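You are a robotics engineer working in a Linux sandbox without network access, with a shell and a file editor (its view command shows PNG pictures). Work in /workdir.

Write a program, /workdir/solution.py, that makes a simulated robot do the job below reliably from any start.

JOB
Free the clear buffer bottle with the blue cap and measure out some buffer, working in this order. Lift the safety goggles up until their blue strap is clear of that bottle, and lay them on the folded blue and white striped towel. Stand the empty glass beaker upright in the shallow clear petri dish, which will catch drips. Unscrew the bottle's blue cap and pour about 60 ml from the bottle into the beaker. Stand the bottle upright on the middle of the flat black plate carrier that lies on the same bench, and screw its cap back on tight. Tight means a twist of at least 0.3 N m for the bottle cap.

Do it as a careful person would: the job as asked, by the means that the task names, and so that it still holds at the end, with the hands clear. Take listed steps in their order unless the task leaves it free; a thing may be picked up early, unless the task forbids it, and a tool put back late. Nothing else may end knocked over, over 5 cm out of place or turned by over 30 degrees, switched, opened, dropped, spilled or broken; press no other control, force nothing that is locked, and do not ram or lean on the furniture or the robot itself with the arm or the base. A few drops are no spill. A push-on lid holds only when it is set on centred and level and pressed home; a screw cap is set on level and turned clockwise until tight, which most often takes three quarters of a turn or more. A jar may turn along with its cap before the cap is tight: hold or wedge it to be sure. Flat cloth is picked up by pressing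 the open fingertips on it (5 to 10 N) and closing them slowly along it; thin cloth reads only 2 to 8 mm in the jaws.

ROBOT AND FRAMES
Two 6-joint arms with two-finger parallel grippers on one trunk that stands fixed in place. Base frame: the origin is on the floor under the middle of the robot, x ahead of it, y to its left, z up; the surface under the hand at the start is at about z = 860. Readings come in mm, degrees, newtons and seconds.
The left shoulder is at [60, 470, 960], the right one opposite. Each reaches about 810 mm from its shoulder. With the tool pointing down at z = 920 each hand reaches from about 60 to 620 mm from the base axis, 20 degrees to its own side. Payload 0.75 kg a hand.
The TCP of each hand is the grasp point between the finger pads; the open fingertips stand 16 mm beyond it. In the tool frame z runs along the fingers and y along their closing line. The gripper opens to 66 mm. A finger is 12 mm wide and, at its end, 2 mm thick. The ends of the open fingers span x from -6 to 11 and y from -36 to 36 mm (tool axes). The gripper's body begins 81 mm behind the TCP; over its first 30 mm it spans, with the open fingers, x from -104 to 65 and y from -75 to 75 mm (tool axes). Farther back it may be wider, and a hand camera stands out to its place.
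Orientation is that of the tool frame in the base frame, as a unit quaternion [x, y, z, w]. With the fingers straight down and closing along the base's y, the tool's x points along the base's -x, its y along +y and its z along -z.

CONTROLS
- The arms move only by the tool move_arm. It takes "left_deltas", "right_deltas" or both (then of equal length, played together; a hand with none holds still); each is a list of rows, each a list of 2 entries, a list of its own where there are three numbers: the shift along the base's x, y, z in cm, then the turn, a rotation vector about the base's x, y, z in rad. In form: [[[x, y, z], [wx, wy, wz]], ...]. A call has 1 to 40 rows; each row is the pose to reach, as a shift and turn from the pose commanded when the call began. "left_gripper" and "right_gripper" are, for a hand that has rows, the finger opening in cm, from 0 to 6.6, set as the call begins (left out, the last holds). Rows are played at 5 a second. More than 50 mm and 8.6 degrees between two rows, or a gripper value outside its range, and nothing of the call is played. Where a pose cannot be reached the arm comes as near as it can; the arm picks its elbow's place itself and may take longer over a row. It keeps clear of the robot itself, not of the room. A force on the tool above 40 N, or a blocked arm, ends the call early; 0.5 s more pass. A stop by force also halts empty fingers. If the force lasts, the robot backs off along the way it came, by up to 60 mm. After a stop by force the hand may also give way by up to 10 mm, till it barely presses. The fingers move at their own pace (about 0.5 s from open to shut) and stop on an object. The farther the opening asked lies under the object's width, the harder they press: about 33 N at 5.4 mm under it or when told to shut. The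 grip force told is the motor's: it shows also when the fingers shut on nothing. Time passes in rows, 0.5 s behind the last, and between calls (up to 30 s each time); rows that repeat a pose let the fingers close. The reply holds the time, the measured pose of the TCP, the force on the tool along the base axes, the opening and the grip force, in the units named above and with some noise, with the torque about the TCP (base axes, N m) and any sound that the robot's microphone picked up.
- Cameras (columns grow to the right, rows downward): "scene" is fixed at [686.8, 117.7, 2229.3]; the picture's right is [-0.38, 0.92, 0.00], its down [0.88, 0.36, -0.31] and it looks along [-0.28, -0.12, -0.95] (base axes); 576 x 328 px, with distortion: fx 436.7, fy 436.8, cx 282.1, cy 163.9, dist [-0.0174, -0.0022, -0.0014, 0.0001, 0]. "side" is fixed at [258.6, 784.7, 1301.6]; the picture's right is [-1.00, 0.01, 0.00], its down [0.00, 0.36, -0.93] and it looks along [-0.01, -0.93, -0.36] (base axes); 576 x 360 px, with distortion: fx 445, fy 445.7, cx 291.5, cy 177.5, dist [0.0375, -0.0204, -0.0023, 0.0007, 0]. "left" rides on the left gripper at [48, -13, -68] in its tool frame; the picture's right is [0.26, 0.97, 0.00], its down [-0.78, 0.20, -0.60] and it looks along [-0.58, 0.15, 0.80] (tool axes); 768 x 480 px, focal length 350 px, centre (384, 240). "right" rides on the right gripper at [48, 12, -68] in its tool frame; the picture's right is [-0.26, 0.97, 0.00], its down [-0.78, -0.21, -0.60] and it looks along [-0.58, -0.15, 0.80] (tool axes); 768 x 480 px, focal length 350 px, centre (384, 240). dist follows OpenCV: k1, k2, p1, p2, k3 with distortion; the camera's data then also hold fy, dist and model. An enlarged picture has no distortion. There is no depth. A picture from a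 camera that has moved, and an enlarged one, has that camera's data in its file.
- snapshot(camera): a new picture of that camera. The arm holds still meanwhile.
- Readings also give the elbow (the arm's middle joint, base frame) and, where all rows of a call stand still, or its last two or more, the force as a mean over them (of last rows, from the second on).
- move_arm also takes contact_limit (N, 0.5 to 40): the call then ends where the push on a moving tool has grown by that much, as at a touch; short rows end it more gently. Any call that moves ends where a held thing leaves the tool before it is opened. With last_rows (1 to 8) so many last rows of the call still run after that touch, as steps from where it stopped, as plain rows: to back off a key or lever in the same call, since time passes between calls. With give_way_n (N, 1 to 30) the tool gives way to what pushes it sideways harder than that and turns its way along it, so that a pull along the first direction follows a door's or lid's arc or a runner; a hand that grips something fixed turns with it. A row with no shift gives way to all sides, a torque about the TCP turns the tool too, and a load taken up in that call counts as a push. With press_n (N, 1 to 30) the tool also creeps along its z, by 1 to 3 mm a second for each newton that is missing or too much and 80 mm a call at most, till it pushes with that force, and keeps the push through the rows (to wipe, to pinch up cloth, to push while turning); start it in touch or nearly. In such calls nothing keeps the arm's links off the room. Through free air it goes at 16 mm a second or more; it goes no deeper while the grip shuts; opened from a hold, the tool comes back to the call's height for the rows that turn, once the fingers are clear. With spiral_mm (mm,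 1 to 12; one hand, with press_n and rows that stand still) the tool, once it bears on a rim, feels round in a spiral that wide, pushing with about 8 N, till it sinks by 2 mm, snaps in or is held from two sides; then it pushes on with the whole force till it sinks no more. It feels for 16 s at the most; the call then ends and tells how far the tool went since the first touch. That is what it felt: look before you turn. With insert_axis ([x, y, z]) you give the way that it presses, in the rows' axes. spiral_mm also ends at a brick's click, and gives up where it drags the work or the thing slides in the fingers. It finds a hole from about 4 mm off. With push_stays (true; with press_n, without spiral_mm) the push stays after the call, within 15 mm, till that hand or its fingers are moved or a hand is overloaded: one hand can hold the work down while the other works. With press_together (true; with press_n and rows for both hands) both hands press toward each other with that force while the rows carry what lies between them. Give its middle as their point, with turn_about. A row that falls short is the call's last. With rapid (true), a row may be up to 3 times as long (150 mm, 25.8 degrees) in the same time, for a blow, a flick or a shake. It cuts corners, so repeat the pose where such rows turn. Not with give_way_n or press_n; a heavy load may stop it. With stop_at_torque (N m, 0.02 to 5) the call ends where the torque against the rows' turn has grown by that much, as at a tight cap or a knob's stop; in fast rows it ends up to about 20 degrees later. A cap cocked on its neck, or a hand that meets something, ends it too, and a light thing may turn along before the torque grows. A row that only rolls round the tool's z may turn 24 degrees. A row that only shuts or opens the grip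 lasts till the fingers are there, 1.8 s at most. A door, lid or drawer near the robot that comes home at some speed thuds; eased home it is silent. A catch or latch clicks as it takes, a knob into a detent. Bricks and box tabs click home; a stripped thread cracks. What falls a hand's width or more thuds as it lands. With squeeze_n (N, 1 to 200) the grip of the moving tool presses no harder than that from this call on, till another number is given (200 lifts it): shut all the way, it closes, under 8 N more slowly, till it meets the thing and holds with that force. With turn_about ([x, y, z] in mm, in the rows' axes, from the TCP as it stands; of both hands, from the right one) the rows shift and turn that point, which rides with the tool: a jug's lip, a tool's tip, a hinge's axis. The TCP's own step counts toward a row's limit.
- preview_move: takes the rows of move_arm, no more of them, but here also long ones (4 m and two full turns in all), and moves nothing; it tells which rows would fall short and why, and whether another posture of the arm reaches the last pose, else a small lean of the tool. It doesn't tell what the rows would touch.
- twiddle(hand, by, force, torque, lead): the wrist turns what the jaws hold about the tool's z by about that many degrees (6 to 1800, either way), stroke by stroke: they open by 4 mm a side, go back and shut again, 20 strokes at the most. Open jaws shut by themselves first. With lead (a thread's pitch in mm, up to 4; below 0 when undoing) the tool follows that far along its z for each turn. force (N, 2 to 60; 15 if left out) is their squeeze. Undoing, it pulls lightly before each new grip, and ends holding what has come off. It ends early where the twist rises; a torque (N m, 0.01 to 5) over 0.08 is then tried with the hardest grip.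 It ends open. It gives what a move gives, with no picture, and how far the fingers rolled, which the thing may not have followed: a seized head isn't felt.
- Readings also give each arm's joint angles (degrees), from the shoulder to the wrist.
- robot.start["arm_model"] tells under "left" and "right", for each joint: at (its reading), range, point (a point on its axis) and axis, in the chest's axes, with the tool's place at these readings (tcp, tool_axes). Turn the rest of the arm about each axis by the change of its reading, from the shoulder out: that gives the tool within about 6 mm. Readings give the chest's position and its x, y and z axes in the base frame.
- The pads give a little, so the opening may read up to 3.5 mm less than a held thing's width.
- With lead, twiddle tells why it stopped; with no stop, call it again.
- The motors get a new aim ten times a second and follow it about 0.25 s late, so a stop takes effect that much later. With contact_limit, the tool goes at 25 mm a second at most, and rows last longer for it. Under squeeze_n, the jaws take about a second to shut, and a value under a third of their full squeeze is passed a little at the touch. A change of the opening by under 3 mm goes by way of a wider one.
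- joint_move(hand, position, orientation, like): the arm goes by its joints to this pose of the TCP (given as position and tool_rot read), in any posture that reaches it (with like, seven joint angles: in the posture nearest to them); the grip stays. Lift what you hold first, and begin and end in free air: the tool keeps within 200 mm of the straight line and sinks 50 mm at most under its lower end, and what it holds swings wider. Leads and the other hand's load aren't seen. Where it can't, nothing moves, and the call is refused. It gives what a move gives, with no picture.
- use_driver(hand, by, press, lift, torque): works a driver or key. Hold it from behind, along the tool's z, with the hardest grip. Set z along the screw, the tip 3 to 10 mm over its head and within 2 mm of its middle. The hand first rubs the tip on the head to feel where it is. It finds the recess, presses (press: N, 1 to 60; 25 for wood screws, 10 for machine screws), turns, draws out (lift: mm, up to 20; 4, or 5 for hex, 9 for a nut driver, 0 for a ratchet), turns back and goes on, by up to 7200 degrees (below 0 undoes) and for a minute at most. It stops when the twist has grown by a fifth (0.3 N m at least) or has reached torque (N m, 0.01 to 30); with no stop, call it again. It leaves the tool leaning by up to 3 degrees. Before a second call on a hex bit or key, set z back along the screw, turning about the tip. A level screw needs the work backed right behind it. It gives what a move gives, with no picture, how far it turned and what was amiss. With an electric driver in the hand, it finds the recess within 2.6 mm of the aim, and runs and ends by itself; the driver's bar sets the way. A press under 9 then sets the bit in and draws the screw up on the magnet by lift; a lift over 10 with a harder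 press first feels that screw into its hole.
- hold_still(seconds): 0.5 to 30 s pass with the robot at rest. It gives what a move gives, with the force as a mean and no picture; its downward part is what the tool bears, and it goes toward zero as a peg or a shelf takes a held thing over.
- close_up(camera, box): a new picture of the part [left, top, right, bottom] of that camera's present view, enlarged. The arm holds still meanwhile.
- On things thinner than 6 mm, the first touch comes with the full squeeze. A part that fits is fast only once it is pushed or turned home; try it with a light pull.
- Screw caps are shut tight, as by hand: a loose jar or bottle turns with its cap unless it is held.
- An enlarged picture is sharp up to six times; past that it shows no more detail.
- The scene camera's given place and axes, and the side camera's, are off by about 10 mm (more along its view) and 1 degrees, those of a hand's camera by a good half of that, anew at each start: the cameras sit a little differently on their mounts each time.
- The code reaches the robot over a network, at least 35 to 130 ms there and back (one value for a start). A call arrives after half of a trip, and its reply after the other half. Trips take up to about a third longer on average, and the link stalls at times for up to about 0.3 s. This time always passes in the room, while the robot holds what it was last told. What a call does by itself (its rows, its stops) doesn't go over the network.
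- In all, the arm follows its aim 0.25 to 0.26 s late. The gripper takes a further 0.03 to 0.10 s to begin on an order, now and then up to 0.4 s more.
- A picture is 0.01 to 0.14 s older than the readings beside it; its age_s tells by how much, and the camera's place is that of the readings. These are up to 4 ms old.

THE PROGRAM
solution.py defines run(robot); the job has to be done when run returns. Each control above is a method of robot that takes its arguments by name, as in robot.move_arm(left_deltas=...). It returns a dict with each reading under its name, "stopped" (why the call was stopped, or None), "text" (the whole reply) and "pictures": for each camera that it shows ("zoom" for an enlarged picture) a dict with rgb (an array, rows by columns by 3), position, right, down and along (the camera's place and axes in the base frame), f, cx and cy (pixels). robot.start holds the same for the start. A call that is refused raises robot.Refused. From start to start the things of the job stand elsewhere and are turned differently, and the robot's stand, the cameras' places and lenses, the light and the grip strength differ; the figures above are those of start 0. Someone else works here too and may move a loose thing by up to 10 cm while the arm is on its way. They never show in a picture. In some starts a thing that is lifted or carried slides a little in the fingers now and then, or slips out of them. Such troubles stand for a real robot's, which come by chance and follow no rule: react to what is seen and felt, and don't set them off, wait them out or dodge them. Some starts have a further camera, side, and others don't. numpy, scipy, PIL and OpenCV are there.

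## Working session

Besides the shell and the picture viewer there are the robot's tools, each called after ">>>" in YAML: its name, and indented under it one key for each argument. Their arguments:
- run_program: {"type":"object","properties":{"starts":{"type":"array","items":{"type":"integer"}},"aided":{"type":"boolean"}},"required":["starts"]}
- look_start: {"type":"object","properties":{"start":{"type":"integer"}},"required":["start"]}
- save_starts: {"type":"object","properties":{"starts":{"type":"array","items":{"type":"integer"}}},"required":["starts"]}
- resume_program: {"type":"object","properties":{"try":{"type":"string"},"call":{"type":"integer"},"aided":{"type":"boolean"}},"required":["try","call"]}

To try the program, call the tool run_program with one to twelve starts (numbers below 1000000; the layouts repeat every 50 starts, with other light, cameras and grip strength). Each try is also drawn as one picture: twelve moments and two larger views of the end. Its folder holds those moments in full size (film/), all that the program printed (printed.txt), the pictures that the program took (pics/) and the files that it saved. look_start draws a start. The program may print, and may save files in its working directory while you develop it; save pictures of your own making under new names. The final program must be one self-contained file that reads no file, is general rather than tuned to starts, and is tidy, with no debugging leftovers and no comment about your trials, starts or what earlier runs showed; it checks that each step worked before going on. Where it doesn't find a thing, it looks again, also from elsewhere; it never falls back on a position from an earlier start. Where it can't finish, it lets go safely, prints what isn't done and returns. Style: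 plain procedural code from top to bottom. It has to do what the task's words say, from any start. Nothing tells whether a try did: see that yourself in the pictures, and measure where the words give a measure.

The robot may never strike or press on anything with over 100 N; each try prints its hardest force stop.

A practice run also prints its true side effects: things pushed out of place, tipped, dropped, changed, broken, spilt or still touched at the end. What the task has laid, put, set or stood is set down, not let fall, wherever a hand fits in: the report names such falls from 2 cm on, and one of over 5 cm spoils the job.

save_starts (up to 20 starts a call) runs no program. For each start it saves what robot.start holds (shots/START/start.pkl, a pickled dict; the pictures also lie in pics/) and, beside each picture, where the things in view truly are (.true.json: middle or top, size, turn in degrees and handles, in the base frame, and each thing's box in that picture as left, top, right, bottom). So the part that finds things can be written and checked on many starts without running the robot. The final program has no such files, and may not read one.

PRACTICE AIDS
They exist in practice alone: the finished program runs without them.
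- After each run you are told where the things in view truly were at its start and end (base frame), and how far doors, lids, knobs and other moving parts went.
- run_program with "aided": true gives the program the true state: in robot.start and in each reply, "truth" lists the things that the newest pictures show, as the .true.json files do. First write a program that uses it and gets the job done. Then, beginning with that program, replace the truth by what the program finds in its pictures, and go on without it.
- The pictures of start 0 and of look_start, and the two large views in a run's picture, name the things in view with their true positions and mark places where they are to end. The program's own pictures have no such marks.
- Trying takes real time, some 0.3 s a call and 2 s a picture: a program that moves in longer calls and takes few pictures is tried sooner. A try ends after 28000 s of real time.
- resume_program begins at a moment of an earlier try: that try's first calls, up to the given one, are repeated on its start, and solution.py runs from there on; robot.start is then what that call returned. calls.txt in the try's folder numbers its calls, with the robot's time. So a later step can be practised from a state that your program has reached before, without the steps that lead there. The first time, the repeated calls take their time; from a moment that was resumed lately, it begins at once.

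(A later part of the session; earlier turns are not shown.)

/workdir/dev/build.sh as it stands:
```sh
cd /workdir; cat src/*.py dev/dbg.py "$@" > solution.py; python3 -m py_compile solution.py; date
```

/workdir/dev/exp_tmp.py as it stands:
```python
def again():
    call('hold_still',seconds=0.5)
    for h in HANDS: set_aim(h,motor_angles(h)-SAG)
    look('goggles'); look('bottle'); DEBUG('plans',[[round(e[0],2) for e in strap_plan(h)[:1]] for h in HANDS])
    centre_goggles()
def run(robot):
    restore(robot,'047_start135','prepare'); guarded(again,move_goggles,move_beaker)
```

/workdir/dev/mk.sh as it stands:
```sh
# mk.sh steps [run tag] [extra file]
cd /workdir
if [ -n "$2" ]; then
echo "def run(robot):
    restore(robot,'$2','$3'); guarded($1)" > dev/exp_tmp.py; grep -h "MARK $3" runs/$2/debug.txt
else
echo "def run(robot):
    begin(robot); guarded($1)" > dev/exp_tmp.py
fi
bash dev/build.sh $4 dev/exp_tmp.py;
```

```bash
cd /workdir && sed -n 420,880p src/f_job.py
```

```text
        approach("left", way[2])
        take("left", "bottle", way[2])
        rest("left")


def neck_foot():
    """Where an upright bottle would stand whose neck is where the held one's is."""
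    return place(where("bottle"), 143 * UP) - 143 * UP


def sight_bottle(near, reach):
    foot = sight(bottle_shape(), near, reach)
    if foot is None:
        raise Trouble("the bottle's neck is not to be seen")
    things["bottle"] = foot, np.eye(3)


def settle_bottle(floor):
    """Let the bottle stand by itself for a moment, and hold it afresh, in case it has slid in the fingers."""
    let_go("left", 66, floor)
    call("hold_still", seconds=1.5)
    sight_bottle(things["bottle"][0], 30)
    pose = body_grip(things["bottle"][0], facing_of(pose_of("left")))
    for _ in range(2):
        if length(pose[0] - pose_of("left")[0]) > 6:
            approach("left", pose)
    take("left", "bottle", pose)


def steady_bottle():
    """Press the held bottle lightly on what it stands on, and see exactly where it is."""
    floor = things["bottle"][0][2]
    if neck_foot()[2] > floor + 2.5:
        slide("left", shifted(pose_of("left"), (floor - neck_foot()[2]) * UP), step=1.5, push=-3 * UP)
    rest("left", -4 * UP)
    sight_bottle(at(neck_foot(), floor), 15)
    held["left"] = "bottle", compose(inverse(pose_of("left")), things["bottle"])


def put_bottle(spot):
    """Stand the held bottle on a free spot of the bench."""
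    rise("left")
    entries = ranked("left", standing_ways("left", spot, 60, 30, 0), gap("left"), held["left"], ["bench"])
    set_down("left", go_to_best("left", leaving_room(entries, spot))[-1])
    settle_bottle(BENCH)


def make_room():
    """Bring the bottle and the carrier to where both hands can work on them."""
    if "left" in held:
        free_hand("left")
    search(["bottle", "carrier"])
    spot, goal = working_places()
    now["working place"] = goal
    now["cap pitch"] = np.interp(max(from_shoulder("right", point) for point in (spot, goal)), (580, 645), (48, 57))
    DEBUG('places', spot - things["bottle"][0], goal - things['carrier'][0], now["cap pitch"])
    hold_bottle()
    if length(spot - things["bottle"][0]) > 10:
        put_bottle(spot)
    drag_carrier(goal)


def over_neck(sense, opening):
    """Take the right hand to the best beginning of a stroke, over the bottle's neck. Returns the stroke's headings."""
    way = go_to_best("right", ranked("right", stroke_ways(neck_foot(), sense), opening, None, ["bottle"])
                     or ranked("right", stroke_ways(neck_foot(), sense, [24]), opening, None, ["bottle"]))
    return facing_of(way[0]) + sense * np.linspace(0, degrees_between(way[0][1], way[-1][1]), 9)


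def stroke(angles, risen, rise):
    """The right hand's poses on the cap at some headings, as it goes along the thread."""
    return [shifted(cap_grip(things["bottle"][0], angle), (risen + rise * k / (len(angles) - 1)) * UP)
            for k, angle in enumerate(angles)]


def grip_cap(poses):
    approach("right", poses[0])
    grip("right", 0)
    if not holds("right", "cap"):
        raise Trouble("the right hand has no good hold of the cap")


def comes_off(pose):
    """Pull lightly on the gripped cap, then a little further, and tell whether it follows."""
    start, neck = pose_of("right"), neck_foot()
    for height, least in ((14, 6.5), (26, 17.5)):
        slide("right", shifted(start, height * UP), step=3, push=0 * UP)
        DEBUG('pull', pose_of("right")[0] - start[0] - (neck_foot() - neck), st('right')[4], rel())
        if not holds("right", "cap"):
            raise Trouble("the cap slips out of the fingers")
        if (pose_of("right")[0] - start[0] - (neck_foot() - neck))[2] < least:
            slide("right", pose, push=0 * UP)
            return False
    return True


def unscrew_cap(at_least):
    """Undo the cap stroke by stroke, and from some degrees on try whether it is free."""
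    hold_bottle()
    steady_bottle()
    angles = over_neck(1, 56)
    grip("right", 56)
    span = angles[-1] - angles[0]
    for undone in np.arange(0, 600, span):
        risen = min(undone, THREAD) * LEAD
        poses = stroke(angles, risen, span * LEAD)
        if undone:
            grip("right", 54)
            slide("right", *poses[-2::-1], turn=8)
        grip_cap(poses)
        in_hand = compose(inverse(pose_of("right")), (neck_foot() + (135 + risen) * UP, np.eye(3)))
        now["cap loosened"] = True
        slide("right", *poses[1:], turn=4.5, push=1.5 * UP)
        DEBUG('stroke', round(undone + span), err('right', poses[-1]), st('right')[4], rel())
        if undone + span >= at_least and comes_off(poses[-1]):
            held["right"], now["open"] = ("cap", in_hand), True
            return slide("right", shifted(poses[-1], 30 * UP), step=8)
    raise Trouble("the cap does not come off")


def open_bottle():
    if "right" not in held:
        unscrew_cap(0 if "cap loosened" in now else THREAD - 30)
    DEBUG('cap', hold_error('right'))
    park("right")


# ---------------------------------------------------------------- pouring

WANTED = 60  # ml
DRY_TILT, FULL_TILT = 60, 93  # between which the buffer begins to run and the pouring is given up
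ML_PER_DEGREE = 12  # about, once it runs


def pour_pose(towards, side, tilt):
    """The tool's pose with the bottle tilted sideways; its lip nears the beaker's mouth as the tilt grows."""
    own = facing_of(holding("left", (UP, np.eye(3))))
    tip = rot(level(towards) * np.radians(-side * tilt))
    across = level(towards + 90 * side)
    short, over = (np.interp(tilt, (0, 40, 60, 95), values) for values in ((100, 50, 10, 10), (95, 76, 56, 30)))
    lip = things["beaker"][0] - short * across + (95 + over) * UP
    return holding("left", (lip - tip @ (18.5 * across + 148 * UP), tip @ rot_z(np.radians(towards - own))))


def pour_kinds():
    return [(towards, side) for side in (-1, 1) for towards in headings("left", things["beaker"][0], 60, 10)]


def pour_ways():
    return [[pour_pose(*kind, tilt) for tilt in (0, 20, 40, DRY_TILT, 95)] for kind in pour_kinds()]


def watching_ways():
    """Poses from which the right hand's camera looks at the beaker's lower part from low down, beside the cap."""
    eye, axes = model["right", "camera"]
    ray, foot = axes @ unit([-0.56, -0.33, 1]), things["beaker"][0]
    for distance, towards in itertools.product((220, 260, 300, 350, 400, 450), headings("right", foot, 48, 8)):
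        pitch = min(range(30, 90), key=lambda pitch: abs((tool(0, pitch) @ ray)[2] + 0.38))
        axes = tool(towards - heading(tool(0, pitch) @ ray), pitch)
        yield [(foot + 20 * UP - axes @ (eye + distance * ray), axes)]


def tilt_over_beaker():
    """Hold the bottle over the beaker, tilted as far as it keeps its buffer, and see that its lip is in place."""
    hold_bottle()
    look("beaker")
    rise("left")
    ways = pour_ways()
    way = go_to_best("left", ranked("left", ways, gap("left"), held["left"], ["beaker"]))
    now["pouring"] = pour_kinds()[[other is way for other in ways].index(True)]
    DEBUG('pour', now['pouring'], hold_error('left'))
    slide("left", *way[1:3])
    slide("left", way[3], step=6, turn=3)
    view = close_up("scene", place(where("bottle"), 131 * UP), 60)
    keep('lip', (view, pose_of("left"), held["left"][1], things["beaker"])); DEBUG('lip', hold_error('left'))
    shift, (foot, axes) = collar_shift(view, pose_of("left"), held["left"][1]), where("bottle")
    held["left"] = "bottle", compose(inverse(pose_of("left")), (foot + (shift @ axes[:, 2]) * axes[:, 2], axes))
    if length(shift) > 13:
        right_bottle()
        put_bottle(things["bottle"][0])
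        raise Trouble("the bottle has slid in the fingers")
    slide("left", shifted(way[3], -at(shift, 0)), step=4)
    rest("left")


def tip_bottle(degrees):
    """Tilt the bottle further by the wrist's last joint alone."""
    turn = np.radians([0, 0, 0, 0, 0, -now["pouring"][1] * degrees])
    if command("left", [aim["left"] + turn * part for part in np.linspace(0, 1, int(abs(degrees) / 3) + 2)[1:]]):
        raise Trouble("the left arm was stopped as it poured")


def right_bottle():
    """Bring the bottle upright again if it is tilted over the beaker."""
    if "pouring" in now:
        slide("left", pour_pose(*now["pouring"], DRY_TILT), turn=3)
        park("right")
        slide("left", *[pour_pose(*now["pouring"], tilt) for tilt in (40, 20, 0)])
        del now["pouring"]


def view_of_beaker():
    call("hold_still", seconds=2.5)
    view = close_up("right", things["beaker"][0] + 22 * UP, 45)
    keep('pour', view)
    return view


def pour_buffer():
    """Dip the bottle again and again, a little further each time, and read the beaker's level in between."""
    tilt_over_beaker()
    go_to_best("right", ranked("right", watching_ways(), gap("right"), held["right"]))
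    rest("right")
    now['beaker at pour'] = things['beaker'][0]; DEBUG('watch', where('cap')[0] - things['beaker'][0], facing_of(pose_of('right')))
    view = view_of_beaker()
    if "empty beaker" not in now:
        height = base_height(view, things["beaker"][0])
        now["empty beaker"] = height, surface_edges(view, things["beaker"][0] + height * UP)
    height, when_empty = now["empty beaker"]
    foot = things["beaker"][0] + height * UP
    poured, tilt, deepest = contents(view, foot, when_empty) or 0, DRY_TILT, DRY_TILT + 9
    while poured < WANTED - 3:
        further = np.clip(0.7 * (WANTED - 2 - poured) / ML_PER_DEGREE, 0.15, 2.5)
        deepest += further
        if deepest > FULL_TILT:
            raise Trouble("the beaker does not fill")
        tip_bottle(deepest - tilt)
        call("hold_still", seconds=3.5)
        tilt = deepest - 6
        tip_bottle(tilt - deepest)
        seen = contents(view_of_beaker(), foot, when_empty)
        poured = seen or (poured and poured + further * ML_PER_DEGREE)
        DEBUG('dip', round(deepest, 2), seen, poured, np.degrees(joints('left')[5]).round(1))
    print(f"The beaker holds about {poured:.0f} ml.")
    right_bottle()


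# ---------------------------------------------------------------- closing the bottle

def stand_bottle():
    def plan():
        foot = at(things["carrier"][0], CARRIER_TOP)
        ways = standing_ways("left", foot, 36, 36, 100)
        return leaving_room(ranked("left", ways, gap("left"), held["left"], ["carrier"]), foot)

    hold_bottle()
    rise("left")
    way = reach_for("left", "carrier", plan, own_camera=False)
    slide("left", way[1])
    set_down("left", way[2])
    settle_bottle(CARRIER_TOP)
    centre_bottle()


def centre_bottle():
    """Shift the held bottle till it stands on the carrier's middle."""
    for _ in range(4):
        steady_bottle()
        if apart("bottle", "carrier") < 5:
            return
        goal = shifted(pose_of("left"), at(things["carrier"][0] - things["bottle"][0], 0))
        slide("left", shifted(pose_of("left"), 12 * UP), shifted(goal, 12 * UP), step=4)
        set_down("left", goal)
        settle_bottle(CARRIER_TOP)
    raise Trouble("the bottle does not stay on the carrier's middle")


def check_cap():
    """See how the cap sits in the fingers. Returns by how many degrees it has tipped in them."""
    before = held["right"][1]
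    view = snapshot("right")
    hold, score = cap_in_hand(view, before)
    keep('cap', (view, before, hold))
    if score < 0.5:
        raise Trouble("the cap is not to be seen in the hand")
    held["right"] = "cap", hold
    DEBUG('cap in hand', round(score, 2), place(hold, 8 * UP) - place(before, 8 * UP), round(degrees_between(before[1], hold[1])), hold_error('right'))
    return degrees_between(before[1], hold[1])


def cap_height():
    return (where("cap")[0] - neck_foot())[2]


def set_cap_on():
    """Try the level cap on the neck, each time after a look and a little further afield, till it sinks in.

    Returns the headings of a stroke that begins there.
    """
    for _ in range(4):
        angles = over_neck(-1, gap("right"))
        if check_cap() < 3:
            break
    for trial in range(20):
        aside = 0.75 * np.sqrt(max(trial - 1, 0)) * level(137.5 * trial)
        approach("right", shifted(cap_grip(neck_foot(), angles[0]), 18 * UP + aside))
        foot, axes = where("cap")
        seen = sight("cap", foot, 4)
        if seen is not None:
            held["right"] = "cap", compose(inverse(pose_of("right")), (seen, axes))
        seat = cap_grip(neck_foot(), angles[0])
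        slide("right", shifted(seat, 15.5 * UP + aside), step=1.5)
        DEBUG('over neck', aside, where('cap')[0] - neck_foot(), rel())
        slide("right", shifted(seat, 7 * UP + aside), step=1.5, push=-1.5 * UP)
        DEBUG('  on neck', where('cap')[0] - neck_foot(), rel(), st('right')[4])
        if cap_height() < 145.5:
            slide("right", shifted(seat, 3 * UP), step=1.5, push=-4 * UP)
            DEBUG('  in neck', where('cap')[0] - neck_foot(), rel(), st('right')[4])
            if cap_height() < 142.5:
                return angles
        slide("right", shifted(pose_of("right"), (155 - cap_height()) * UP), step=3, push=0 * UP)
    raise Trouble("the cap does not go on the neck")


def turn_cap(poses):
    """Turn the gripped cap clockwise through poses. Returns how far it went, and the twist that it met at the end."""
    stopped = glide("right", poses[1:], turn=3, push=-3 * UP, stop_at_torque=TIGHT)
    if stopped and "torque" not in stopped:
        raise Trouble(f"the right arm was {stopped}")
    DEBUG('screw', st('right')[6], rel())
    return degrees_between(pose_of("right")[1], poses[0][1]), np.inf if stopped else now["right_torque"][2]


def leave_cap():
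    grip("right", 56)
    slide("right", shifted(pose_of("right"), 35 * UP), step=8)


def screw_cap(done):
    """Screw the cap down stroke by stroke, till it resists one stroke and, gripped afresh, a short one too."""
    angles, resisted, free_twists = over_neck(-1, 56), False, [WRIST_FRICTION]
    span = angles[0] - angles[-1]
    while done < 2 * THREAD:
        poses = stroke(angles, max(THREAD - done, 0) * LEAD, -span * LEAD)
        grip_cap(poses)
        part, twist = turn_cap(poses[:4] if resisted else poses)
        resists = twist > np.median(free_twists) + TIGHT
        if not resists:
            free_twists.append(twist)
        elif resisted:
            DEBUG('screw tight', round(done), st('right')[6], rel())
            if done < 0.6 * THREAD:
                raise Trouble("the cap sticks on the neck")
            return
        done, resisted = done + part, resists
        grip("right", 54)
        slide("right", *poses[int(min(part / span, 1) * (len(poses) - 1))::-1], turn=8)
    raise Trouble("the cap does not get tight")


def close_bottle():
    if "right" not in held:
        unscrew_cap(0)
    else:
        hold_bottle()
        steady_bottle()
    angles = set_cap_on()
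    poses = stroke(angles, THREAD * LEAD, (angles[-1] - angles[0]) * LEAD)
    del held["right"]
    now["open"] = False
    done, _ = turn_cap(poses)
    leave_cap()
    screw_cap(done)
    leave_cap()
    park("right")


def check_bottle():
    look("bottle")
    if apart("bottle", "carrier") > 12:
        raise Trouble("the bottle is not on the carrier's middle")


def leave_bottle():
    hold_bottle()
    centre_bottle()
    let_go("left", 66, CARRIER_TOP)
    slide("left", *from_above(pose_of("left"), 65, back=70)[1::-1], step=10)
    park("left")
    check_bottle()


def return_carrier():
    """Draw the carrier, and the bottle on it, back to about where it lay."""
    if "left" in held or apart("bottle", "carrier") > 12:
        drag_carrier(now["working place"])
        leave_bottle()
    back = now.get("carrier home", things["carrier"])[0] - things["carrier"][0]
    if length(back) > 28 or abs(carrier_turn()) > 15:
        drag_carrier(things["carrier"][0] + back * (1 - 10 / max(length(back), 10)))
    DEBUG('end', apart('bottle', 'carrier'), true_place('bottle'), true_place('carrier'))
    check_bottle()


# ---------------------------------------------------------------- the job

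def prepare():
    for shift in ([0, 0, 0], [30, -20, 15]):
        if calibrate(survey(np.array(shift, float))):
            for hand in HANDS:
                set_aim(hand, aim[hand])
            search(LEAST_SCORES)
            now["back edge"] = max(foot[0] for foot, _ in things.values()) + 100
            return
    raise Trouble("the cameras' pictures of the bench do not agree")


def recover():
    """Take note of what has left the fingers, take the hands away, and find the things anew."""
    right_bottle()
    call("hold_still", seconds=1.5)
    for hand in HANDS[::-1]:
        rest(hand)
        if hand in held and not holds(hand, held[hand][0]):
            name = held[hand][0]
            foot = where(name)[0]
            things[name] = at(foot, floor_under(foot)), np.eye(3)
            del held[hand]
            DEBUG('lost', name, foot, true_place(name))
        if hand not in held:
            withdraw(hand)
        elif held[hand][0] != "bottle":
            rise(hand)
    for name in set(things) - {name for name, _ in held.values()}:
        glimpse(name)


def attempt(step, *arguments):
    """Do a step, and after trouble begin it again. Returns whether it has worked."""
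    for trial in range(6):
        try:
            if trial:
                recover()
            step(*arguments)
            return True
        except Exception as trouble:
            print(f"{step.__name__}: {trouble}")
            DEBUG('retry', step.__name__, trouble, '' if isinstance(trouble, Trouble) else __import__('traceback').format_exc()[-600:])
    return False


STEPS = [(prepare, "find the things"),
         (move_goggles, "lay the goggles on the towel"),
         (move_beaker, "stand the beaker in the dish"),
         (make_room, "bring bottle and carrier into both hands' reach"),
         (open_bottle, "unscrew the cap"),
         (pour_buffer, f"pour {WANTED} ml into the beaker"),
         (stand_bottle, "stand the bottle on the carrier"),
         (close_bottle, "screw the cap on tight"),
         (leave_bottle, "leave the bottle on the carrier's middle"),
         (return_carrier, "draw the carrier back to its place")]


def run(robot):
    begin(robot)
    for number, (step, _) in enumerate(STEPS):
        if not attempt(step):
            for hand in HANDS[::-1]:
                attempt(free_hand, hand)
            print("Not done: " + "; ".join(words for _, words in STEPS[number:]) + ".")
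            return
```

```bash
cd /workdir && sleep 400; cat /tmp/dryall.txt; pgrep -f dev.fake
```

```text
0 11s 322s spot [-15 -15] goal [-60   0]|bott .74|put_ .97|carr 1.00|over .59 e.9|tilt .83|pour 1.00|carr .63 e.7|over .69 e.9|over .51 e.9|carr 1.00
1 7s 341s spot [-15   0] goal [-72 -12]|bott .80|put_ .76|carr .60 e.6|over .50 e.8|tilt .83 e.9|pour .86|carr .59|over .45 e.6|over .36 e.6|carr .84 e.8
2 4s 266s  goal [0 0]|bott .67|over .55|tilt .83|pour .87|carr .51 e.8|over .46 e.7|over .32 e.5
3 9s 331s spot [-15 -30] goal [-24  24]|bott .70|put_ .77|carr 1.00|over .43 e.8|tilt .83|pour .67|carr .51 e.7|over .57 e.8|over .38 e.6|carr .51 e.6
4 12s 372s spot [-75  30] goal [-120  204]|bott .78|put_ .74|carr .59 e.9|over .44 e.7|tilt .83|pour .82 e.9|carr .59|over .47 e.7|over .37 e.7|carr .25 e.5|carr .70
5 10s 323s  goal [-84  96]|bott 1.00|carr 1.00|over .55 e.9|tilt .82 e.9|pour .93|carr .61 e.7|over .70 e.9|over .52 e.7|carr .89
6 7s 313s  goal [-36   0]|bott .63|carr 1.00|over .47 e.8|tilt .83|pour 1.00|carr .55 e.9|over .48 e.9|over .38 e.6|carr 1.00
7 13s 322s  goal [-36 108]|bott 1.00|carr 1.00|over .55 e.9|tilt .83|pour .99|carr .61 e.7|over .85|over .66 e.9|carr 1.00
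8 10s 323s  goal [-36  48]|bott 1.00|carr 1.00|over .55 e.9|tilt .83|pour .93|carr .60 e.7|over .61|over .45 e.8|carr .77
9 12s 323s  goal [-12 156]|bott .85|carr .84|over .52 e.9|tilt .83|pour 1.00|carr .55 e.7|over .57 e.9|over .42 e.6|carr .89
10 12s 312s  goal [-108  108]|bott 1.00|carr .98|over .77|tilt .83|pour 1.00|carr .64 e.7|over .86|over .72 e.9|carr .77
11 8s 318s  goal [-48   0]|bott .69|carr 1.00|over .57 e.8|tilt .83|pour 1.00|carr .58|over .59|over .43 e.7|carr 1.00
12 9s 271s  goal [-24   0]|bott 1.00|carr .97|over .77|tilt .83|pour 1.00|carr .49 e.7|over .44 e.8|over .30 e.5
13 11s 318s  goal [-72 108]|bott .85|carr 1.00|over .42 e.6|tilt .83|pour .93|carr .54 e.7|over .65 e.8|over .48 e.8|carr .53 e.8
14 11s 315s  goal [-12 120]|bott 1.00|carr 1.00|over .67 e.7|tilt .80|pour .93|carr .62 e.7|over .65 e.9|over .49 e.7|carr .55 e.7
15 11s 327s spot [ 0 15] goal [-72  72]|bott 1.00|put_ 1.00|carr 1.00|over .48 e.7|tilt .83|pour .86|carr .61 e.7|over .69 e.8|over .49 e.8|carr .77 e.9
16 12s 326s  goal [-36 120]|bott 1.00|carr .99|over .55 e.9|tilt .83 e.8|pour .80|carr .62 e.7|over .84 e.9|over .63 e.9|carr .87
17 10s 303s  goal [-48   0]|bott 1.00|carr 1.00|over .66 e.7|tilt .83|pour 1.00|carr .60 e.7|over .65 e.8|over .50 e.8|carr .74
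18 13s 321s  goal [-24  24]|bott 1.00|carr 1.00|over .55 e.9|tilt .83|pour .96|carr .60 e.7|over .69 e.9|over .52 e.7|carr .93
19 13s 314s  goal [-48  48]|bott .96|carr 1.00|over .50 e.7|tilt .83|pour 1.00|carr .63 e.7|over .83 e.9|over .63 e.9|carr .50 e.6
20 9s 334s spot [-15   0] goal [-72  48]|bott .77|put_ .85|carr 1.00|over .43 e.7|tilt .83|pour 1.00|carr .55 e.7|over .57 e.8|over .40 e.6|carr .44 e.4
21 15s 323s  goal [-48 168]|bott 1.00|carr .98|over .52 e.8|tilt .83|pour .93|carr .62 e.8|over .62|over .49 e.6|carr 1.00
22 13s 317s spot [-45  30] goal [-120  180]|bott .94|put_ 1.00|carr .93|over .82|tilt .83|pour 1.00|carr .62 e.7|over .85|over .66 e.8|carr 1.00
23 9s 317s  goal [-36 -12]|bott .69|carr 1.00|over .57 e.8|tilt .83|pour .87|carr .55 e.8|over .52 e.7|over .38 e.7|carr 1.00
24 11s 293s  goal [-24  12]|bott 1.00|carr 1.00|over .55 e.9|tilt .83|pour .87|carr .61 e.7|over .84|over .65 e.8
25 12s 324s  goal [-72 108]|bott 1.00|carr 1.00|over .55 e.9|tilt .83|pour .87|carr .61 e.7|over .75|over .58|carr .66
26 12s 327s spot [-45  45] goal [-96 108]|bott .94|put_ 1.00|carr .93|over .77|tilt .83|pour 1.00|carr .62 e.8|over .66|over .50 e.8|carr .99
27 12s 332s spot [-15   0] goal [-36  60]|bott .80|put_ .76|carr 1.00|over .50 e.8|tilt .82 e.9|pour .78|carr .43 e.7|over .64|over .51 e.7|carr .74
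28 12s 339s spot [ 0 45] goal [-144  156]|bott .65|put_ .79|carr 1.00|over .34 e.7|tilt .83|pour 1.00|carr .52 e.7|over .75|over .61 e.8|carr .54
29 15s 330s spot [-15   0] goal [-36  72]|bott .80|put_ .76|carr 1.00|over .50 e.8|tilt .83|pour .87|carr .43 e.7|over .66|over .52 e.8|carr 1.00
30 9s 319s  goal [-84   0]|bott .71|carr .88 e.9|over .53 e.7|tilt .83|pour .86|carr .56 e.7|over .57 e.8|over .38 e.6|carr 1.00
31 14s 304s  goal [-36  84]|bott 1.00|carr 1.00|over .66 e.7|tilt .83|pour 1.00|carr .60 e.7|over .65 e.8|over .50 e.8|carr .90
32 6s 263s  goal [0 0]|bott 1.00|over .55 e.9|tilt .83 e.9|pour .93|carr .49 e.6|over .57 e.8|over .44 e.6
33 11s 311s  goal [-48  12]|bott .96|carr 1.00|over .50 e.7|tilt .83|pour 1.00|carr .60 e.7|over .69 e.9|over .50 e.9|carr .81
34 8s 321s  goal [-36 -24]|bott .69|carr .68 e.7|over .55|tilt .83|pour 1.00|carr .57 e.8|over .45 e.6|over .36 e.6|carr .71
35 9s 329s spot [-60  30] goal [-120  168]|bott .81 e.9|put_ .92|carr .95|over .61 e.9|tilt .83|pour 1.00|carr .42 e.7|over .29 e.5|over .11 e.5|carr .54 e.5
36 11s 336s spot [-15 -30] goal [-48  84]|bott .70|put_ .77|carr .81 e.9|over .43 e.8|tilt .83|pour .73|carr .53 e.7|over .56 e.8|over .37 e.8|carr .45
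37 12s 309s  goal [-60 192]|bott 1.00|carr .96|over .77|tilt .83|pour 1.00|carr .49 e.7|over .44 e.8|over .34 e.5|carr 1.00
38 4s 264s spot [ 15 -45] goal [0 0]|bott .33|put_ .58|over .44 e.6|tilt .80 e.9|pour 1.00|carr .46 e.6|over .42 e.8|over .34 e.5
39 12s 311s  goal [-24  24]|bott 1.00|carr 1.00|over .66|tilt .83 e.9|pour .93|carr .61 e.7|over .69|over .53 e.7|carr 1.00
```

```bash
cd /workdir && bash dev/mk.sh "*[s for s,_ in STEPS]" && tail -5 solution.py && cat dev/sum.sh
```

```text
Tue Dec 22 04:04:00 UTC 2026
        if h in INHAND and length(p-INHAND[h][0])>(8 if n=='cap' else 3.5): DEBUG('SLID',n,(p-INHAND[h][0]).round(0),'tilt off',round(dt),'z',t[0][2],'gap',gap(h))
        INHAND[h]=p,dt
    return r
def run(robot):
    begin(robot); guarded(*[s for s,_ in STEPS])
# sum.sh run [pattern]: the lines of a run's debug file that matter
cd /workdir; for d in runs/$1*; do echo "== $d"; grep -a -E "${2:-Trouble|Error|MISS|STOP|SLID|NOTE|take|pull|screw|placed|end |sight|cap in|slope|retry}" $d/debug.txt | cut -c1-${W:-200}; done
```

>>> run_program:
  starts: [81,135,101,104,113,122,127,131,138,185]
  aided: true

```text
start 81: the program ran to its end; ended at 706 s after 349 calls; force stops 0; side effects: none; picture: runs/049_start81/film.png
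truly, at the start (base frame, mm): safety goggles middle [365.0, 0.0, 897.0], turned -90.0 degrees; blotting towel top [288.0, -245.0, 876.0], turned -31.0 degrees; lab beaker middle [305.0, 218.0, 907.0], turned 95.0 degrees; petri dish top [444.0, 160.0, 864.0], turned 33.0 degrees; buffer bottle middle [375.0, 0.0, 934.0], turned -90.0 degrees; bench carrier top [550.0, -191.0, 884.0], turned 104.0 degrees; bottle cap middle [375.0, 0.0, 1003.0], turned -90.0 degrees; petri dish middle [444.0, 160.0, 867.0], turned 33.0 degrees; blotting towel middle [288.0, -245.0, 868.0], turned -31.0 degrees; bench plate reader open key middle [671.0, -328.0, 1042.0], slid to -0.0 (shut 0.0, open 3.0); plate lid middle [570.0, 120.0, 872.0], turned -6.0 degrees; microplate middle [570.0, 120.0, 867.0], turned -6.0 degrees; teaching block middle [550.0, -660.0, 877.0], turned -82.0 degrees; bench plate reader read key middle [671.0, -334.0, 945.0], slid to -0.0 (shut 0.0, open 3.0)
truly, at the end (base frame, mm): safety goggles middle [287.0, -241.0, 914.0], turned -81.0 degrees; blotting towel top [288.0, -245.0, 876.0], turned -31.0 degrees; lab beaker middle [449.0, 156.0, 911.0], turned 108.0 degrees; petri dish top [444.0, 160.0, 864.0], turned 33.0 degrees; buffer bottle middle [546.0, -181.0, 958.0], turned -101.0 degrees; bench carrier top [544.0, -179.0, 884.0], turned 104.0 degrees
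truly, parts that move: bench plate reader open key slides from 0 (shut) to 3 (open) mm: -0 at the start, -0 to -0 on the way, -0 at the end; bench plate reader read key slides from 0 (shut) to 3 (open) mm: -0 at the start, -0 to -0 on the way, -0 at the end; barcode scan key slides from 0 (shut) to 3 (open) mm: -0 at the start, -0 to -0 on the way, -0 at the end; dispenser wash key slides from 0 (shut) to 3 (open) mm: -0 at the start, -0 to -0 on the way, -0 at the end; dispenser fill key slides from 0 (shut) to 3 (open) mm: -0 at the start, -0 to -0 on the way, -0 at the end; bench plate reader tray slides from 0 (shut) to 190 (open) mm: 0 at the start, 0 to 0 on the way, 0 at the end; incubator door turns from 0 (shut) to 115 (open) degrees: 0 at the start, 0 to 0 on the way, 0 at the end
The beaker holds about 58 ml.

start 135: the program ran to its end; ended at 720 s after 388 calls; force stops 0; side effects: none; picture: runs/049_start135/film.png
truly, at the start (base frame, mm): safety goggles middle [465.0, -50.0, 897.0], turned -90.0 degrees; blotting towel top [404.0, -312.0, 876.0], turned -140.0 degrees; lab beaker middle [388.0, 94.0, 907.0], turned -5.0 degrees; petri dish top [511.0, 107.0, 864.0], turned 31.0 degrees; buffer bottle middle [475.0, -50.0, 934.0], turned -90.0 degrees; bench carrier top [653.0, -260.0, 884.0], turned -129.0 degrees; bottle cap middle [475.0, -50.0, 1003.0], turned -90.0 degrees; blotting towel middle [404.0, -312.0, 868.0], turned -140.0 degrees
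truly, at the end (base frame, mm): safety goggles middle [407.0, -306.0, 914.0], turned -83.0 degrees; blotting towel top [404.0, -312.0, 876.0], turned -140.0 degrees; lab beaker middle [510.0, 101.0, 911.0], turned -7.0 degrees; petri dish top [511.0, 107.0, 864.0], turned 31.0 degrees; buffer bottle middle [648.0, -249.0, 958.0], turned -117.0 degrees; bench carrier top [647.0, -247.0, 884.0], turned -127.0 degrees
truly, parts that move: bench plate reader open key slides from 0 (shut) to 3 (open) mm: -0 at the start, -0 to -0 on the way, -0 at the end; bench plate reader read key slides from 0 (shut) to 3 (open) mm: -0 at the start, -0 to -0 on the way, -0 at the end; bench plate reader tray slides from 0 (shut) to 190 (open) mm: 0 at the start, 0 to 0 on the way, 0 at the end; incubator door turns from 0 (shut) to 115 (open) degrees: 0 at the start, 0 to 0 on the way, 0 at the end; barcode scan key slides from 0 (shut) to 3 (open) mm: -0 at the start, -0 to -0 on the way, -0 at the end
The beaker holds about 58 ml.

start 101: the program ran to its end; ended at 744 s after 379 calls; force stops 0; side effects: none; picture: runs/049_start101/film.png
truly, at the start (base frame, mm): safety goggles middle [365.0, 100.0, 897.0], turned -90.0 degrees; blotting towel top [309.0, -239.0, 876.0], turned -144.0 degrees; lab beaker middle [286.0, 252.0, 907.0], turned 100.0 degrees; petri dish top [423.0, 307.0, 864.0], turned -27.0 degrees; buffer bottle middle [375.0, 100.0, 934.0], turned -90.0 degrees; bench carrier top [586.0, -4.0, 884.0], turned -87.0 degrees; bottle cap middle [375.0, 100.0, 1003.0], turned -90.0 degrees; petri dish middle [423.0, 307.0, 867.0], turned -27.0 degrees; blotting towel middle [309.0, -239.0, 868.0], turned -144.0 degrees; teaching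 block middle [550.0, -560.0, 877.0], turned -82.0 degrees; plate lid middle [570.0, 220.0, 872.0], turned -6.0 degrees; microplate middle [570.0, 220.0, 867.0], turned -6.0 degrees; incubator door middle [728.0, -477.0, 1034.0], turned to 0.0 degrees (shut 0.0, open 115.0)
truly, at the end (base frame, mm): safety goggles middle [311.0, -230.0, 913.0], turned -55.0 degrees; blotting towel top [309.0, -239.0, 876.0], turned -144.0 degrees; lab beaker middle [422.0, 306.0, 911.0], turned 120.0 degrees; petri dish top [423.0, 307.0, 864.0], turned -27.0 degrees; buffer bottle middle [581.0, -8.0, 958.0], turned -95.0 degrees; bench carrier top [580.0, -11.0, 884.0], turned -86.0 degrees
truly, parts that move: incubator door turns from 0 (shut) to 115 (open) degrees: 0 at the start, 0 to 0 on the way, 0 at the end; barcode scan key slides from 0 (shut) to 3 (open) mm: -0 at the start, -0 to -0 on the way, -0 at the end; bench plate reader open key slides from 0 (shut) to 3 (open) mm: -0 at the start, -0 to -0 on the way, -0 at the end; bench plate reader read key slides from 0 (shut) to 3 (open) mm: -0 at the start, -0 to -0 on the way, -0 at the end; bench plate reader tray slides from 0 (shut) to 190 (open) mm: 0 at the start, 0 to 0 on the way, 0 at the end; dispenser wash key slides from 0 (shut) to 3 (open) mm: -0 at the start, -0 to -0 on the way, -0 at the end; dispenser fill key slides from 0 (shut) to 3 (open) mm: -0 at the start, -0 to -0 on the way, -0 at the end; incubator heat key slides from 0 (shut) to 3 (open) mm: -0 at the start, -0 to -0 on the way, -0 at the end
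The beaker holds about 63 ml.

start 104: the program ran to its end; ended at 766 s after 384 calls; force stops 0; side effects: none; picture: runs/049_start104/film.png
truly, at the start (base frame, mm): safety goggles middle [465.0, 50.0, 897.0], turned -90.0 degrees; blotting towel top [422.0, -187.0, 876.0], turned -13.0 degrees; lab beaker middle [401.0, 260.0, 907.0], turned -168.0 degrees; petri dish top [533.0, 255.0, 864.0], turned 11.0 degrees; buffer bottle middle [475.0, 50.0, 934.0], turned -90.0 degrees; bench carrier top [628.0, -216.0, 884.0], turned -109.0 degrees; bottle cap middle [475.0, 50.0, 1003.0], turned -90.0 degrees; blotting towel middle [422.0, -187.0, 868.0], turned -13.0 degrees; petri dish middle [533.0, 255.0, 867.0], turned 11.0 degrees
truly, at the end (base frame, mm): safety goggles middle [427.0, -186.0, 913.0], turned -104.0 degrees; blotting towel top [422.0, -187.0, 876.0], turned -13.0 degrees; lab beaker middle [537.0, 255.0, 911.0], turned -160.0 degrees; petri dish top [533.0, 254.0, 864.0], turned 10.0 degrees; buffer bottle middle [623.0, -199.0, 958.0], turned -112.0 degrees; bench carrier top [622.0, -195.0, 884.0], turned -105.0 degrees
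truly, parts that move: bench plate reader open key slides from 0 (shut) to 3 (open) mm: -0 at the start, -0 to -0 on the way, -0 at the end; bench plate reader read key slides from 0 (shut) to 3 (open) mm: -0 at the start, -0 to -0 on the way, -0 at the end; bench plate reader tray slides from 0 (shut) to 190 (open) mm: 0 at the start, 0 to 0 on the way, 0 at the end; barcode scan key slides from 0 (shut) to 3 (open) mm: -0 at the start, -0 to -0 on the way, -0 at the end; dispenser wash key slides from 0 (shut) to 3 (open) mm: -0 at the start, -0 to -0 on the way, -0 at the end; dispenser fill key slides from 0 (shut) to 3 (open) mm: -0 at the start, -0 to -0 on the way, -0 at the end; incubator door turns from 0 (shut) to 115 (open) degrees: 0 at the start, 0 to 0 on the way, 0 at the end
The beaker holds about 63 ml.

start 113: the program ran to its end; ended at 701 s after 350 calls; force stops 0; side effects: none; picture: runs/049_start113/film.png
truly, at the start (base frame, mm): safety goggles middle [415.0, 50.0, 897.0], turned -90.0 degrees; blotting towel top [333.0, -186.0, 876.0], turned 145.0 degrees; lab beaker middle [311.0, 289.0, 907.0], turned 98.0 degrees; petri dish top [461.0, 241.0, 864.0], turned -103.0 degrees; buffer bottle middle [425.0, 50.0, 934.0], turned -90.0 degrees; bench carrier top [597.0, -203.0, 884.0], turned -66.0 degrees; bottle cap middle [425.0, 50.0, 1003.0], turned -90.0 degrees; petri dish middle [461.0, 241.0, 867.0], turned -103.0 degrees; blotting towel middle [333.0, -186.0, 868.0], turned 145.0 degrees; plate lid middle [620.0, 170.0, 872.0], turned -6.0 degrees; microplate middle [620.0, 170.0, 867.0], turned -6.0 degrees; teaching block middle [600.0, -610.0, 877.0], turned -82.0 degrees
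truly, at the end (base frame, mm): safety goggles middle [333.0, -184.0, 914.0], turned -98.0 degrees; blotting towel top [333.0, -186.0, 876.0], turned 145.0 degrees; lab beaker middle [460.0, 237.0, 911.0], turned 107.0 degrees; petri dish top [461.0, 241.0, 864.0], turned -103.0 degrees; buffer bottle middle [592.0, -185.0, 958.0], turned -115.0 degrees; bench carrier top [587.0, -184.0, 884.0], turned -66.0 degrees
truly, parts that move: barcode scan key slides from 0 (shut) to 3 (open) mm: -0 at the start, -0 to -0 on the way, -0 at the end; bench plate reader open key slides from 0 (shut) to 3 (open) mm: -0 at the start, -0 to -0 on the way, -0 at the end; bench plate reader read key slides from 0 (shut) to 3 (open) mm: -0 at the start, -0 to -0 on the way, -0 at the end; dispenser wash key slides from 0 (shut) to 3 (open) mm: -0 at the start, -0 to -0 on the way, -0 at the end; bench plate reader tray slides from 0 (shut) to 190 (open) mm: 0 at the start, 0 to 0 on the way, 0 at the end; incubator door turns from 0 (shut) to 115 (open) degrees: 0 at the start, 0 to 0 on the way, 0 at the end; dispenser fill key slides from 0 (shut) to 3 (open) mm: -0 at the start, -0 to -0 on the way, -0 at the end
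The beaker holds about 58 ml.

start 122: the program ran to its end; ended at 288 s after 181 calls; force stops 0; side effects: goggles was dragged, not carried; picture: runs/049_start122/film.png
truly, at the start (base frame, mm): safety goggles middle [415.0, -100.0, 897.0], turned -90.0 degrees; blotting towel top [366.0, -398.0, 876.0], turned 55.0 degrees; lab beaker middle [343.0, 169.0, 907.0], turned 93.0 degrees; petri dish top [485.0, 106.0, 864.0], turned -3.0 degrees; buffer bottle middle [425.0, -100.0, 934.0], turned -90.0 degrees; bench carrier top [595.0, -315.0, 884.0], turned 151.0 degrees; bottle cap middle [425.0, -100.0, 1003.0], turned -90.0 degrees; blotting towel middle [366.0, -398.0, 868.0], turned 55.0 degrees; plate carrier middle [593.0, -319.0, 875.0], turned 151.0 degrees; microplate middle [640.0, 500.0, 867.0], turned -86.0 degrees
truly, at the end (base frame, mm): safety goggles middle [404.0, -133.0, 897.0], turned -90.0 degrees; blotting towel top [366.0, -398.0, 876.0], turned 55.0 degrees; lab beaker middle [343.0, 169.0, 907.0], turned 93.0 degrees; petri dish top [485.0, 106.0, 864.0], turned -3.0 degrees; buffer bottle middle [425.0, -100.0, 934.0], turned -90.0 degrees; bench carrier top [595.0, -315.0, 884.0], turned 151.0 degrees; blotting towel middle [366.0, -398.0, 868.0], turned 55.0 degrees
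truly, parts that move: dispenser wash key slides from 0 (shut) to 3 (open) mm: -0 at the start, -0 to -0 on the way, -0 at the end; dispenser fill key slides from 0 (shut) to 3 (open) mm: -0 at the start, -0 to -0 on the way, -0 at the end; barcode scan key slides from 0 (shut) to 3 (open) mm: -0 at the start, -0 to -0 on the way, -0 at the end; bench plate reader open key slides from 0 (shut) to 3 (open) mm: -0 at the start, -0 to -0 on the way, -0 at the end; bench plate reader read key slides from 0 (shut) to 3 (open) mm: -0 at the start, -0 to -0 on the way, -0 at the end; bench plate reader tray slides from 0 (shut) to 190 (open) mm: 0 at the start, 0 to 0 on the way, 0 at the end
move_goggles: the right hand has no good hold of the goggles
move_goggles: the right hand has no good hold of the goggles
move_goggles: the right hand has no good hold of the goggles
move_goggles: the right hand has no good hold of the goggles
move_goggles: the right hand has no good hold of the goggles
move_goggles: the cameras do not show the goggles

start 127: the program ran to its end; ended at 737 s after 374 calls; force stops 0; side effects: none; picture: runs/049_start127/film.png
truly, at the start (base frame, mm): safety goggles middle [365.0, 100.0, 897.0], turned -90.0 degrees; blotting towel top [322.0, -241.0, 876.0], turned -162.0 degrees; lab beaker middle [299.0, 345.0, 907.0], turned 60.0 degrees; petri dish top [422.0, 357.0, 864.0], turned -74.0 degrees; buffer bottle middle [375.0, 100.0, 934.0], turned -90.0 degrees; bench carrier top [555.0, -161.0, 884.0], turned 143.0 degrees; bottle cap middle [375.0, 100.0, 1003.0], turned -90.0 degrees; petri dish middle [422.0, 357.0, 867.0], turned -74.0 degrees; blotting towel middle [322.0, -241.0, 868.0], turned -162.0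 degrees; teaching block middle [550.0, -560.0, 877.0], turned -82.0 degrees; plate lid middle [570.0, 220.0, 872.0], turned -6.0 degrees; microplate middle [570.0, 220.0, 867.0], turned -6.0 degrees; plate nest middle [570.0, 410.0, 872.0], turned -90.0 degrees; incubator door middle [728.0, -477.0, 1034.0], turned to 0.0 degrees (shut 0.0, open 115.0)
truly, at the end (base frame, mm): safety goggles middle [321.0, -239.0, 914.0], turned -75.0 degrees; blotting towel top [322.0, -241.0, 876.0], turned -162.0 degrees; lab beaker middle [422.0, 354.0, 911.0], turned 75.0 degrees; petri dish top [422.0, 357.0, 864.0], turned -74.0 degrees; buffer bottle middle [543.0, -144.0, 958.0], turned -102.0 degrees; bench carrier top [544.0, -145.0, 884.0], turned 145.0 degrees
truly, parts that move: incubator door turns from 0 (shut) to 115 (open) degrees: 0 at the start, 0 to 0 on the way, 0 at the end; barcode scan key slides from 0 (shut) to 3 (open) mm: -0 at the start, -0 to -0 on the way, -0 at the end; bench plate reader open key slides from 0 (shut) to 3 (open) mm: -0 at the start, -0 to -0 on the way, -0 at the end; bench plate reader read key slides from 0 (shut) to 3 (open) mm: -0 at the start, -0 to -0 on the way, -0 at the end; bench plate reader tray slides from 0 (shut) to 190 (open) mm: 0 at the start, 0 to 0 on the way, 0 at the end; incubator heat key slides from 0 (shut) to 3 (open) mm: -0 at the start, -0 to -0 on the way, -0 at the end; incubator power switch turns from -22 (shut) to 22 (open) degrees: 22 at the start, 22 to 22 on the way, 22 at the end; dispenser wash key slides from 0 (shut) to 3 (open) mm: -0 at the start, -0 to -0 on the way, -0 at the end
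The beaker holds about 58 ml.

start 131: the program ran to its end; ended at 694 s after 345 calls; force stops 0; side effects: none; picture: runs/049_start131/film.png
truly, at the start (base frame, mm): safety goggles middle [365.0, 0.0, 897.0], turned -90.0 degrees; blotting towel top [288.0, -245.0, 876.0], turned -32.0 degrees; lab beaker middle [305.0, 218.0, 907.0], turned 95.0 degrees; petri dish top [444.0, 160.0, 864.0], turned 33.0 degrees; buffer bottle middle [375.0, 0.0, 934.0], turned -90.0 degrees; bench carrier top [550.0, -191.0, 884.0], turned 104.0 degrees; bottle cap middle [375.0, 0.0, 1003.0], turned -90.0 degrees; blotting towel middle [288.0, -245.0, 868.0], turned -32.0 degrees; petri dish middle [444.0, 160.0, 867.0], turned 33.0 degrees; plate carrier middle [545.0, -192.0, 875.0], turned 104.0 degrees; plate lid middle [570.0, 120.0, 872.0], turned -6.0 degrees; microplate middle [570.0, 120.0, 867.0], turned -6.0 degrees
truly, at the end (base frame, mm): safety goggles middle [287.0, -236.0, 914.0], turned -83.0 degrees; blotting towel top [288.0, -245.0, 876.0], turned -32.0 degrees; lab beaker middle [447.0, 158.0, 911.0], turned 103.0 degrees; petri dish top [445.0, 159.0, 864.0], turned 33.0 degrees; buffer bottle middle [536.0, -172.0, 958.0], turned -105.0 degrees; bench carrier top [538.0, -173.0, 884.0], turned 105.0 degrees
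truly, parts that move: barcode scan key slides from 0 (shut) to 3 (open) mm: -0 at the start, -0 to -0 on the way, -0 at the end; dispenser wash key slides from 0 (shut) to 3 (open) mm: -0 at the start, -0 to -0 on the way, -0 at the end; dispenser fill key slides from 0 (shut) to 3 (open) mm: -0 at the start, -0 to -0 on the way, -0 at the end; bench plate reader open key slides from 0 (shut) to 3 (open) mm: -0 at the start, -0 to -0 on the way, -0 at the end; bench plate reader read key slides from 0 (shut) to 3 (open) mm: -0 at the start, -0 to -0 on the way, -0 at the end; bench plate reader tray slides from 0 (shut) to 190 (open) mm: 0 at the start, 0 to 0 on the way, 0 at the end; incubator door turns from 0 (shut) to 115 (open) degrees: 0 at the start, 0 to 0 on the way, 0 at the end
The beaker holds about 59 ml.

start 138: the program ran to its end; ended at 633 s after 337 calls; force stops 0; side effects: none; picture: runs/049_start138/film.png
truly, at the start (base frame, mm): safety goggles middle [365.0, 100.0, 897.0], turned -90.0 degrees; blotting towel top [327.0, -160.0, 876.0], turned 111.0 degrees; lab beaker middle [229.0, 365.0, 907.0], turned 100.0 degrees; petri dish top [329.0, 248.0, 864.0], turned 1.0 degrees; buffer bottle middle [375.0, 100.0, 934.0], turned -90.0 degrees; bench carrier top [569.0, -69.0, 884.0], turned -69.0 degrees; bottle cap middle [375.0, 100.0, 1003.0], turned -90.0 degrees; petri dish middle [329.0, 248.0, 867.0], turned 1.0 degrees; teaching block middle [550.0, -560.0, 877.0], turned -82.0 degrees; plate lid middle [570.0, 220.0, 872.0], turned -6.0 degrees; microplate middle [570.0, 220.0, 867.0], turned -6.0 degrees; plate nest middle [570.0, 410.0, 872.0], turned -90.0 degrees; blotting towel middle [327.0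, -160.0, 868.0], turned 111.0 degrees; incubator door middle [728.0, -477.0, 1034.0], turned to 0.0 degrees (shut 0.0, open 115.0)
truly, at the end (base frame, mm): safety goggles middle [322.0, -159.0, 914.0], turned -71.0 degrees; blotting towel top [327.0, -160.0, 876.0], turned 111.0 degrees; lab beaker middle [331.0, 245.0, 911.0], turned 95.0 degrees; petri dish top [329.0, 247.0, 864.0], turned 1.0 degrees; buffer bottle middle [571.0, -67.0, 958.0], turned -140.0 degrees; bench carrier top [569.0, -69.0, 884.0], turned -69.0 degrees
truly, parts that move: incubator door turns from 0 (shut) to 115 (open) degrees: 0 at the start, 0 to 0 on the way, 0 at the end; barcode scan key slides from 0 (shut) to 3 (open) mm: -0 at the start, -0 to -0 on the way, -0 at the end; bench plate reader open key slides from 0 (shut) to 3 (open) mm: -0 at the start, -0 to -0 on the way, -0 at the end; bench plate reader read key slides from 0 (shut) to 3 (open) mm: -0 at the start, -0 to -0 on the way, -0 at the end; bench plate reader tray slides from 0 (shut) to 190 (open) mm: 0 at the start, 0 to 0 on the way, 0 at the end; shaker speed dial turns from 0 (shut) to 180 (open) degrees: 0 at the start, 0 to 0 on the way, 0 at the end
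The beaker holds about 59 ml.

start 185: the program ran to its end; ended at 709 s after 371 calls; force stops 0; side effects: none; picture: runs/049_start185/film.png
truly, at the start (base frame, mm): safety goggles middle [465.0, -50.0, 897.0], turned -90.0 degrees; blotting towel top [404.0, -312.0, 876.0], turned -140.0 degrees; lab beaker middle [388.0, 94.0, 907.0], turned -5.0 degrees; petri dish top [511.0, 107.0, 864.0], turned 31.0 degrees; buffer bottle middle [475.0, -50.0, 934.0], turned -90.0 degrees; bench carrier top [653.0, -260.0, 884.0], turned -129.0 degrees; bottle cap middle [475.0, -50.0, 1003.0], turned -90.0 degrees; blotting towel middle [404.0, -312.0, 868.0], turned -140.0 degrees
truly, at the end (base frame, mm): safety goggles middle [405.0, -303.0, 914.0], turned -83.0 degrees; blotting towel top [404.0, -312.0, 876.0], turned -140.0 degrees; lab beaker middle [508.0, 103.0, 911.0], turned -9.0 degrees; petri dish top [511.0, 107.0, 864.0], turned 31.0 degrees; buffer bottle middle [650.0, -244.0, 958.0], turned -116.0 degrees; bench carrier top [645.0, -245.0, 884.0], turned -127.0 degrees
truly, parts that move: bench plate reader open key slides from 0 (shut) to 3 (open) mm: -0 at the start, -0 to -0 on the way, -0 at the end; bench plate reader read key slides from 0 (shut) to 3 (open) mm: -0 at the start, -0 to -0 on the way, -0 at the end; bench plate reader tray slides from 0 (shut) to 190 (open) mm: 0 at the start, 0 to 0 on the way, 0 at the end; barcode scan key slides from 0 (shut) to 3 (open) mm: -0 at the start, -0 to -0 on the way, -0 at the end
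The beaker holds about 61 ml.
```

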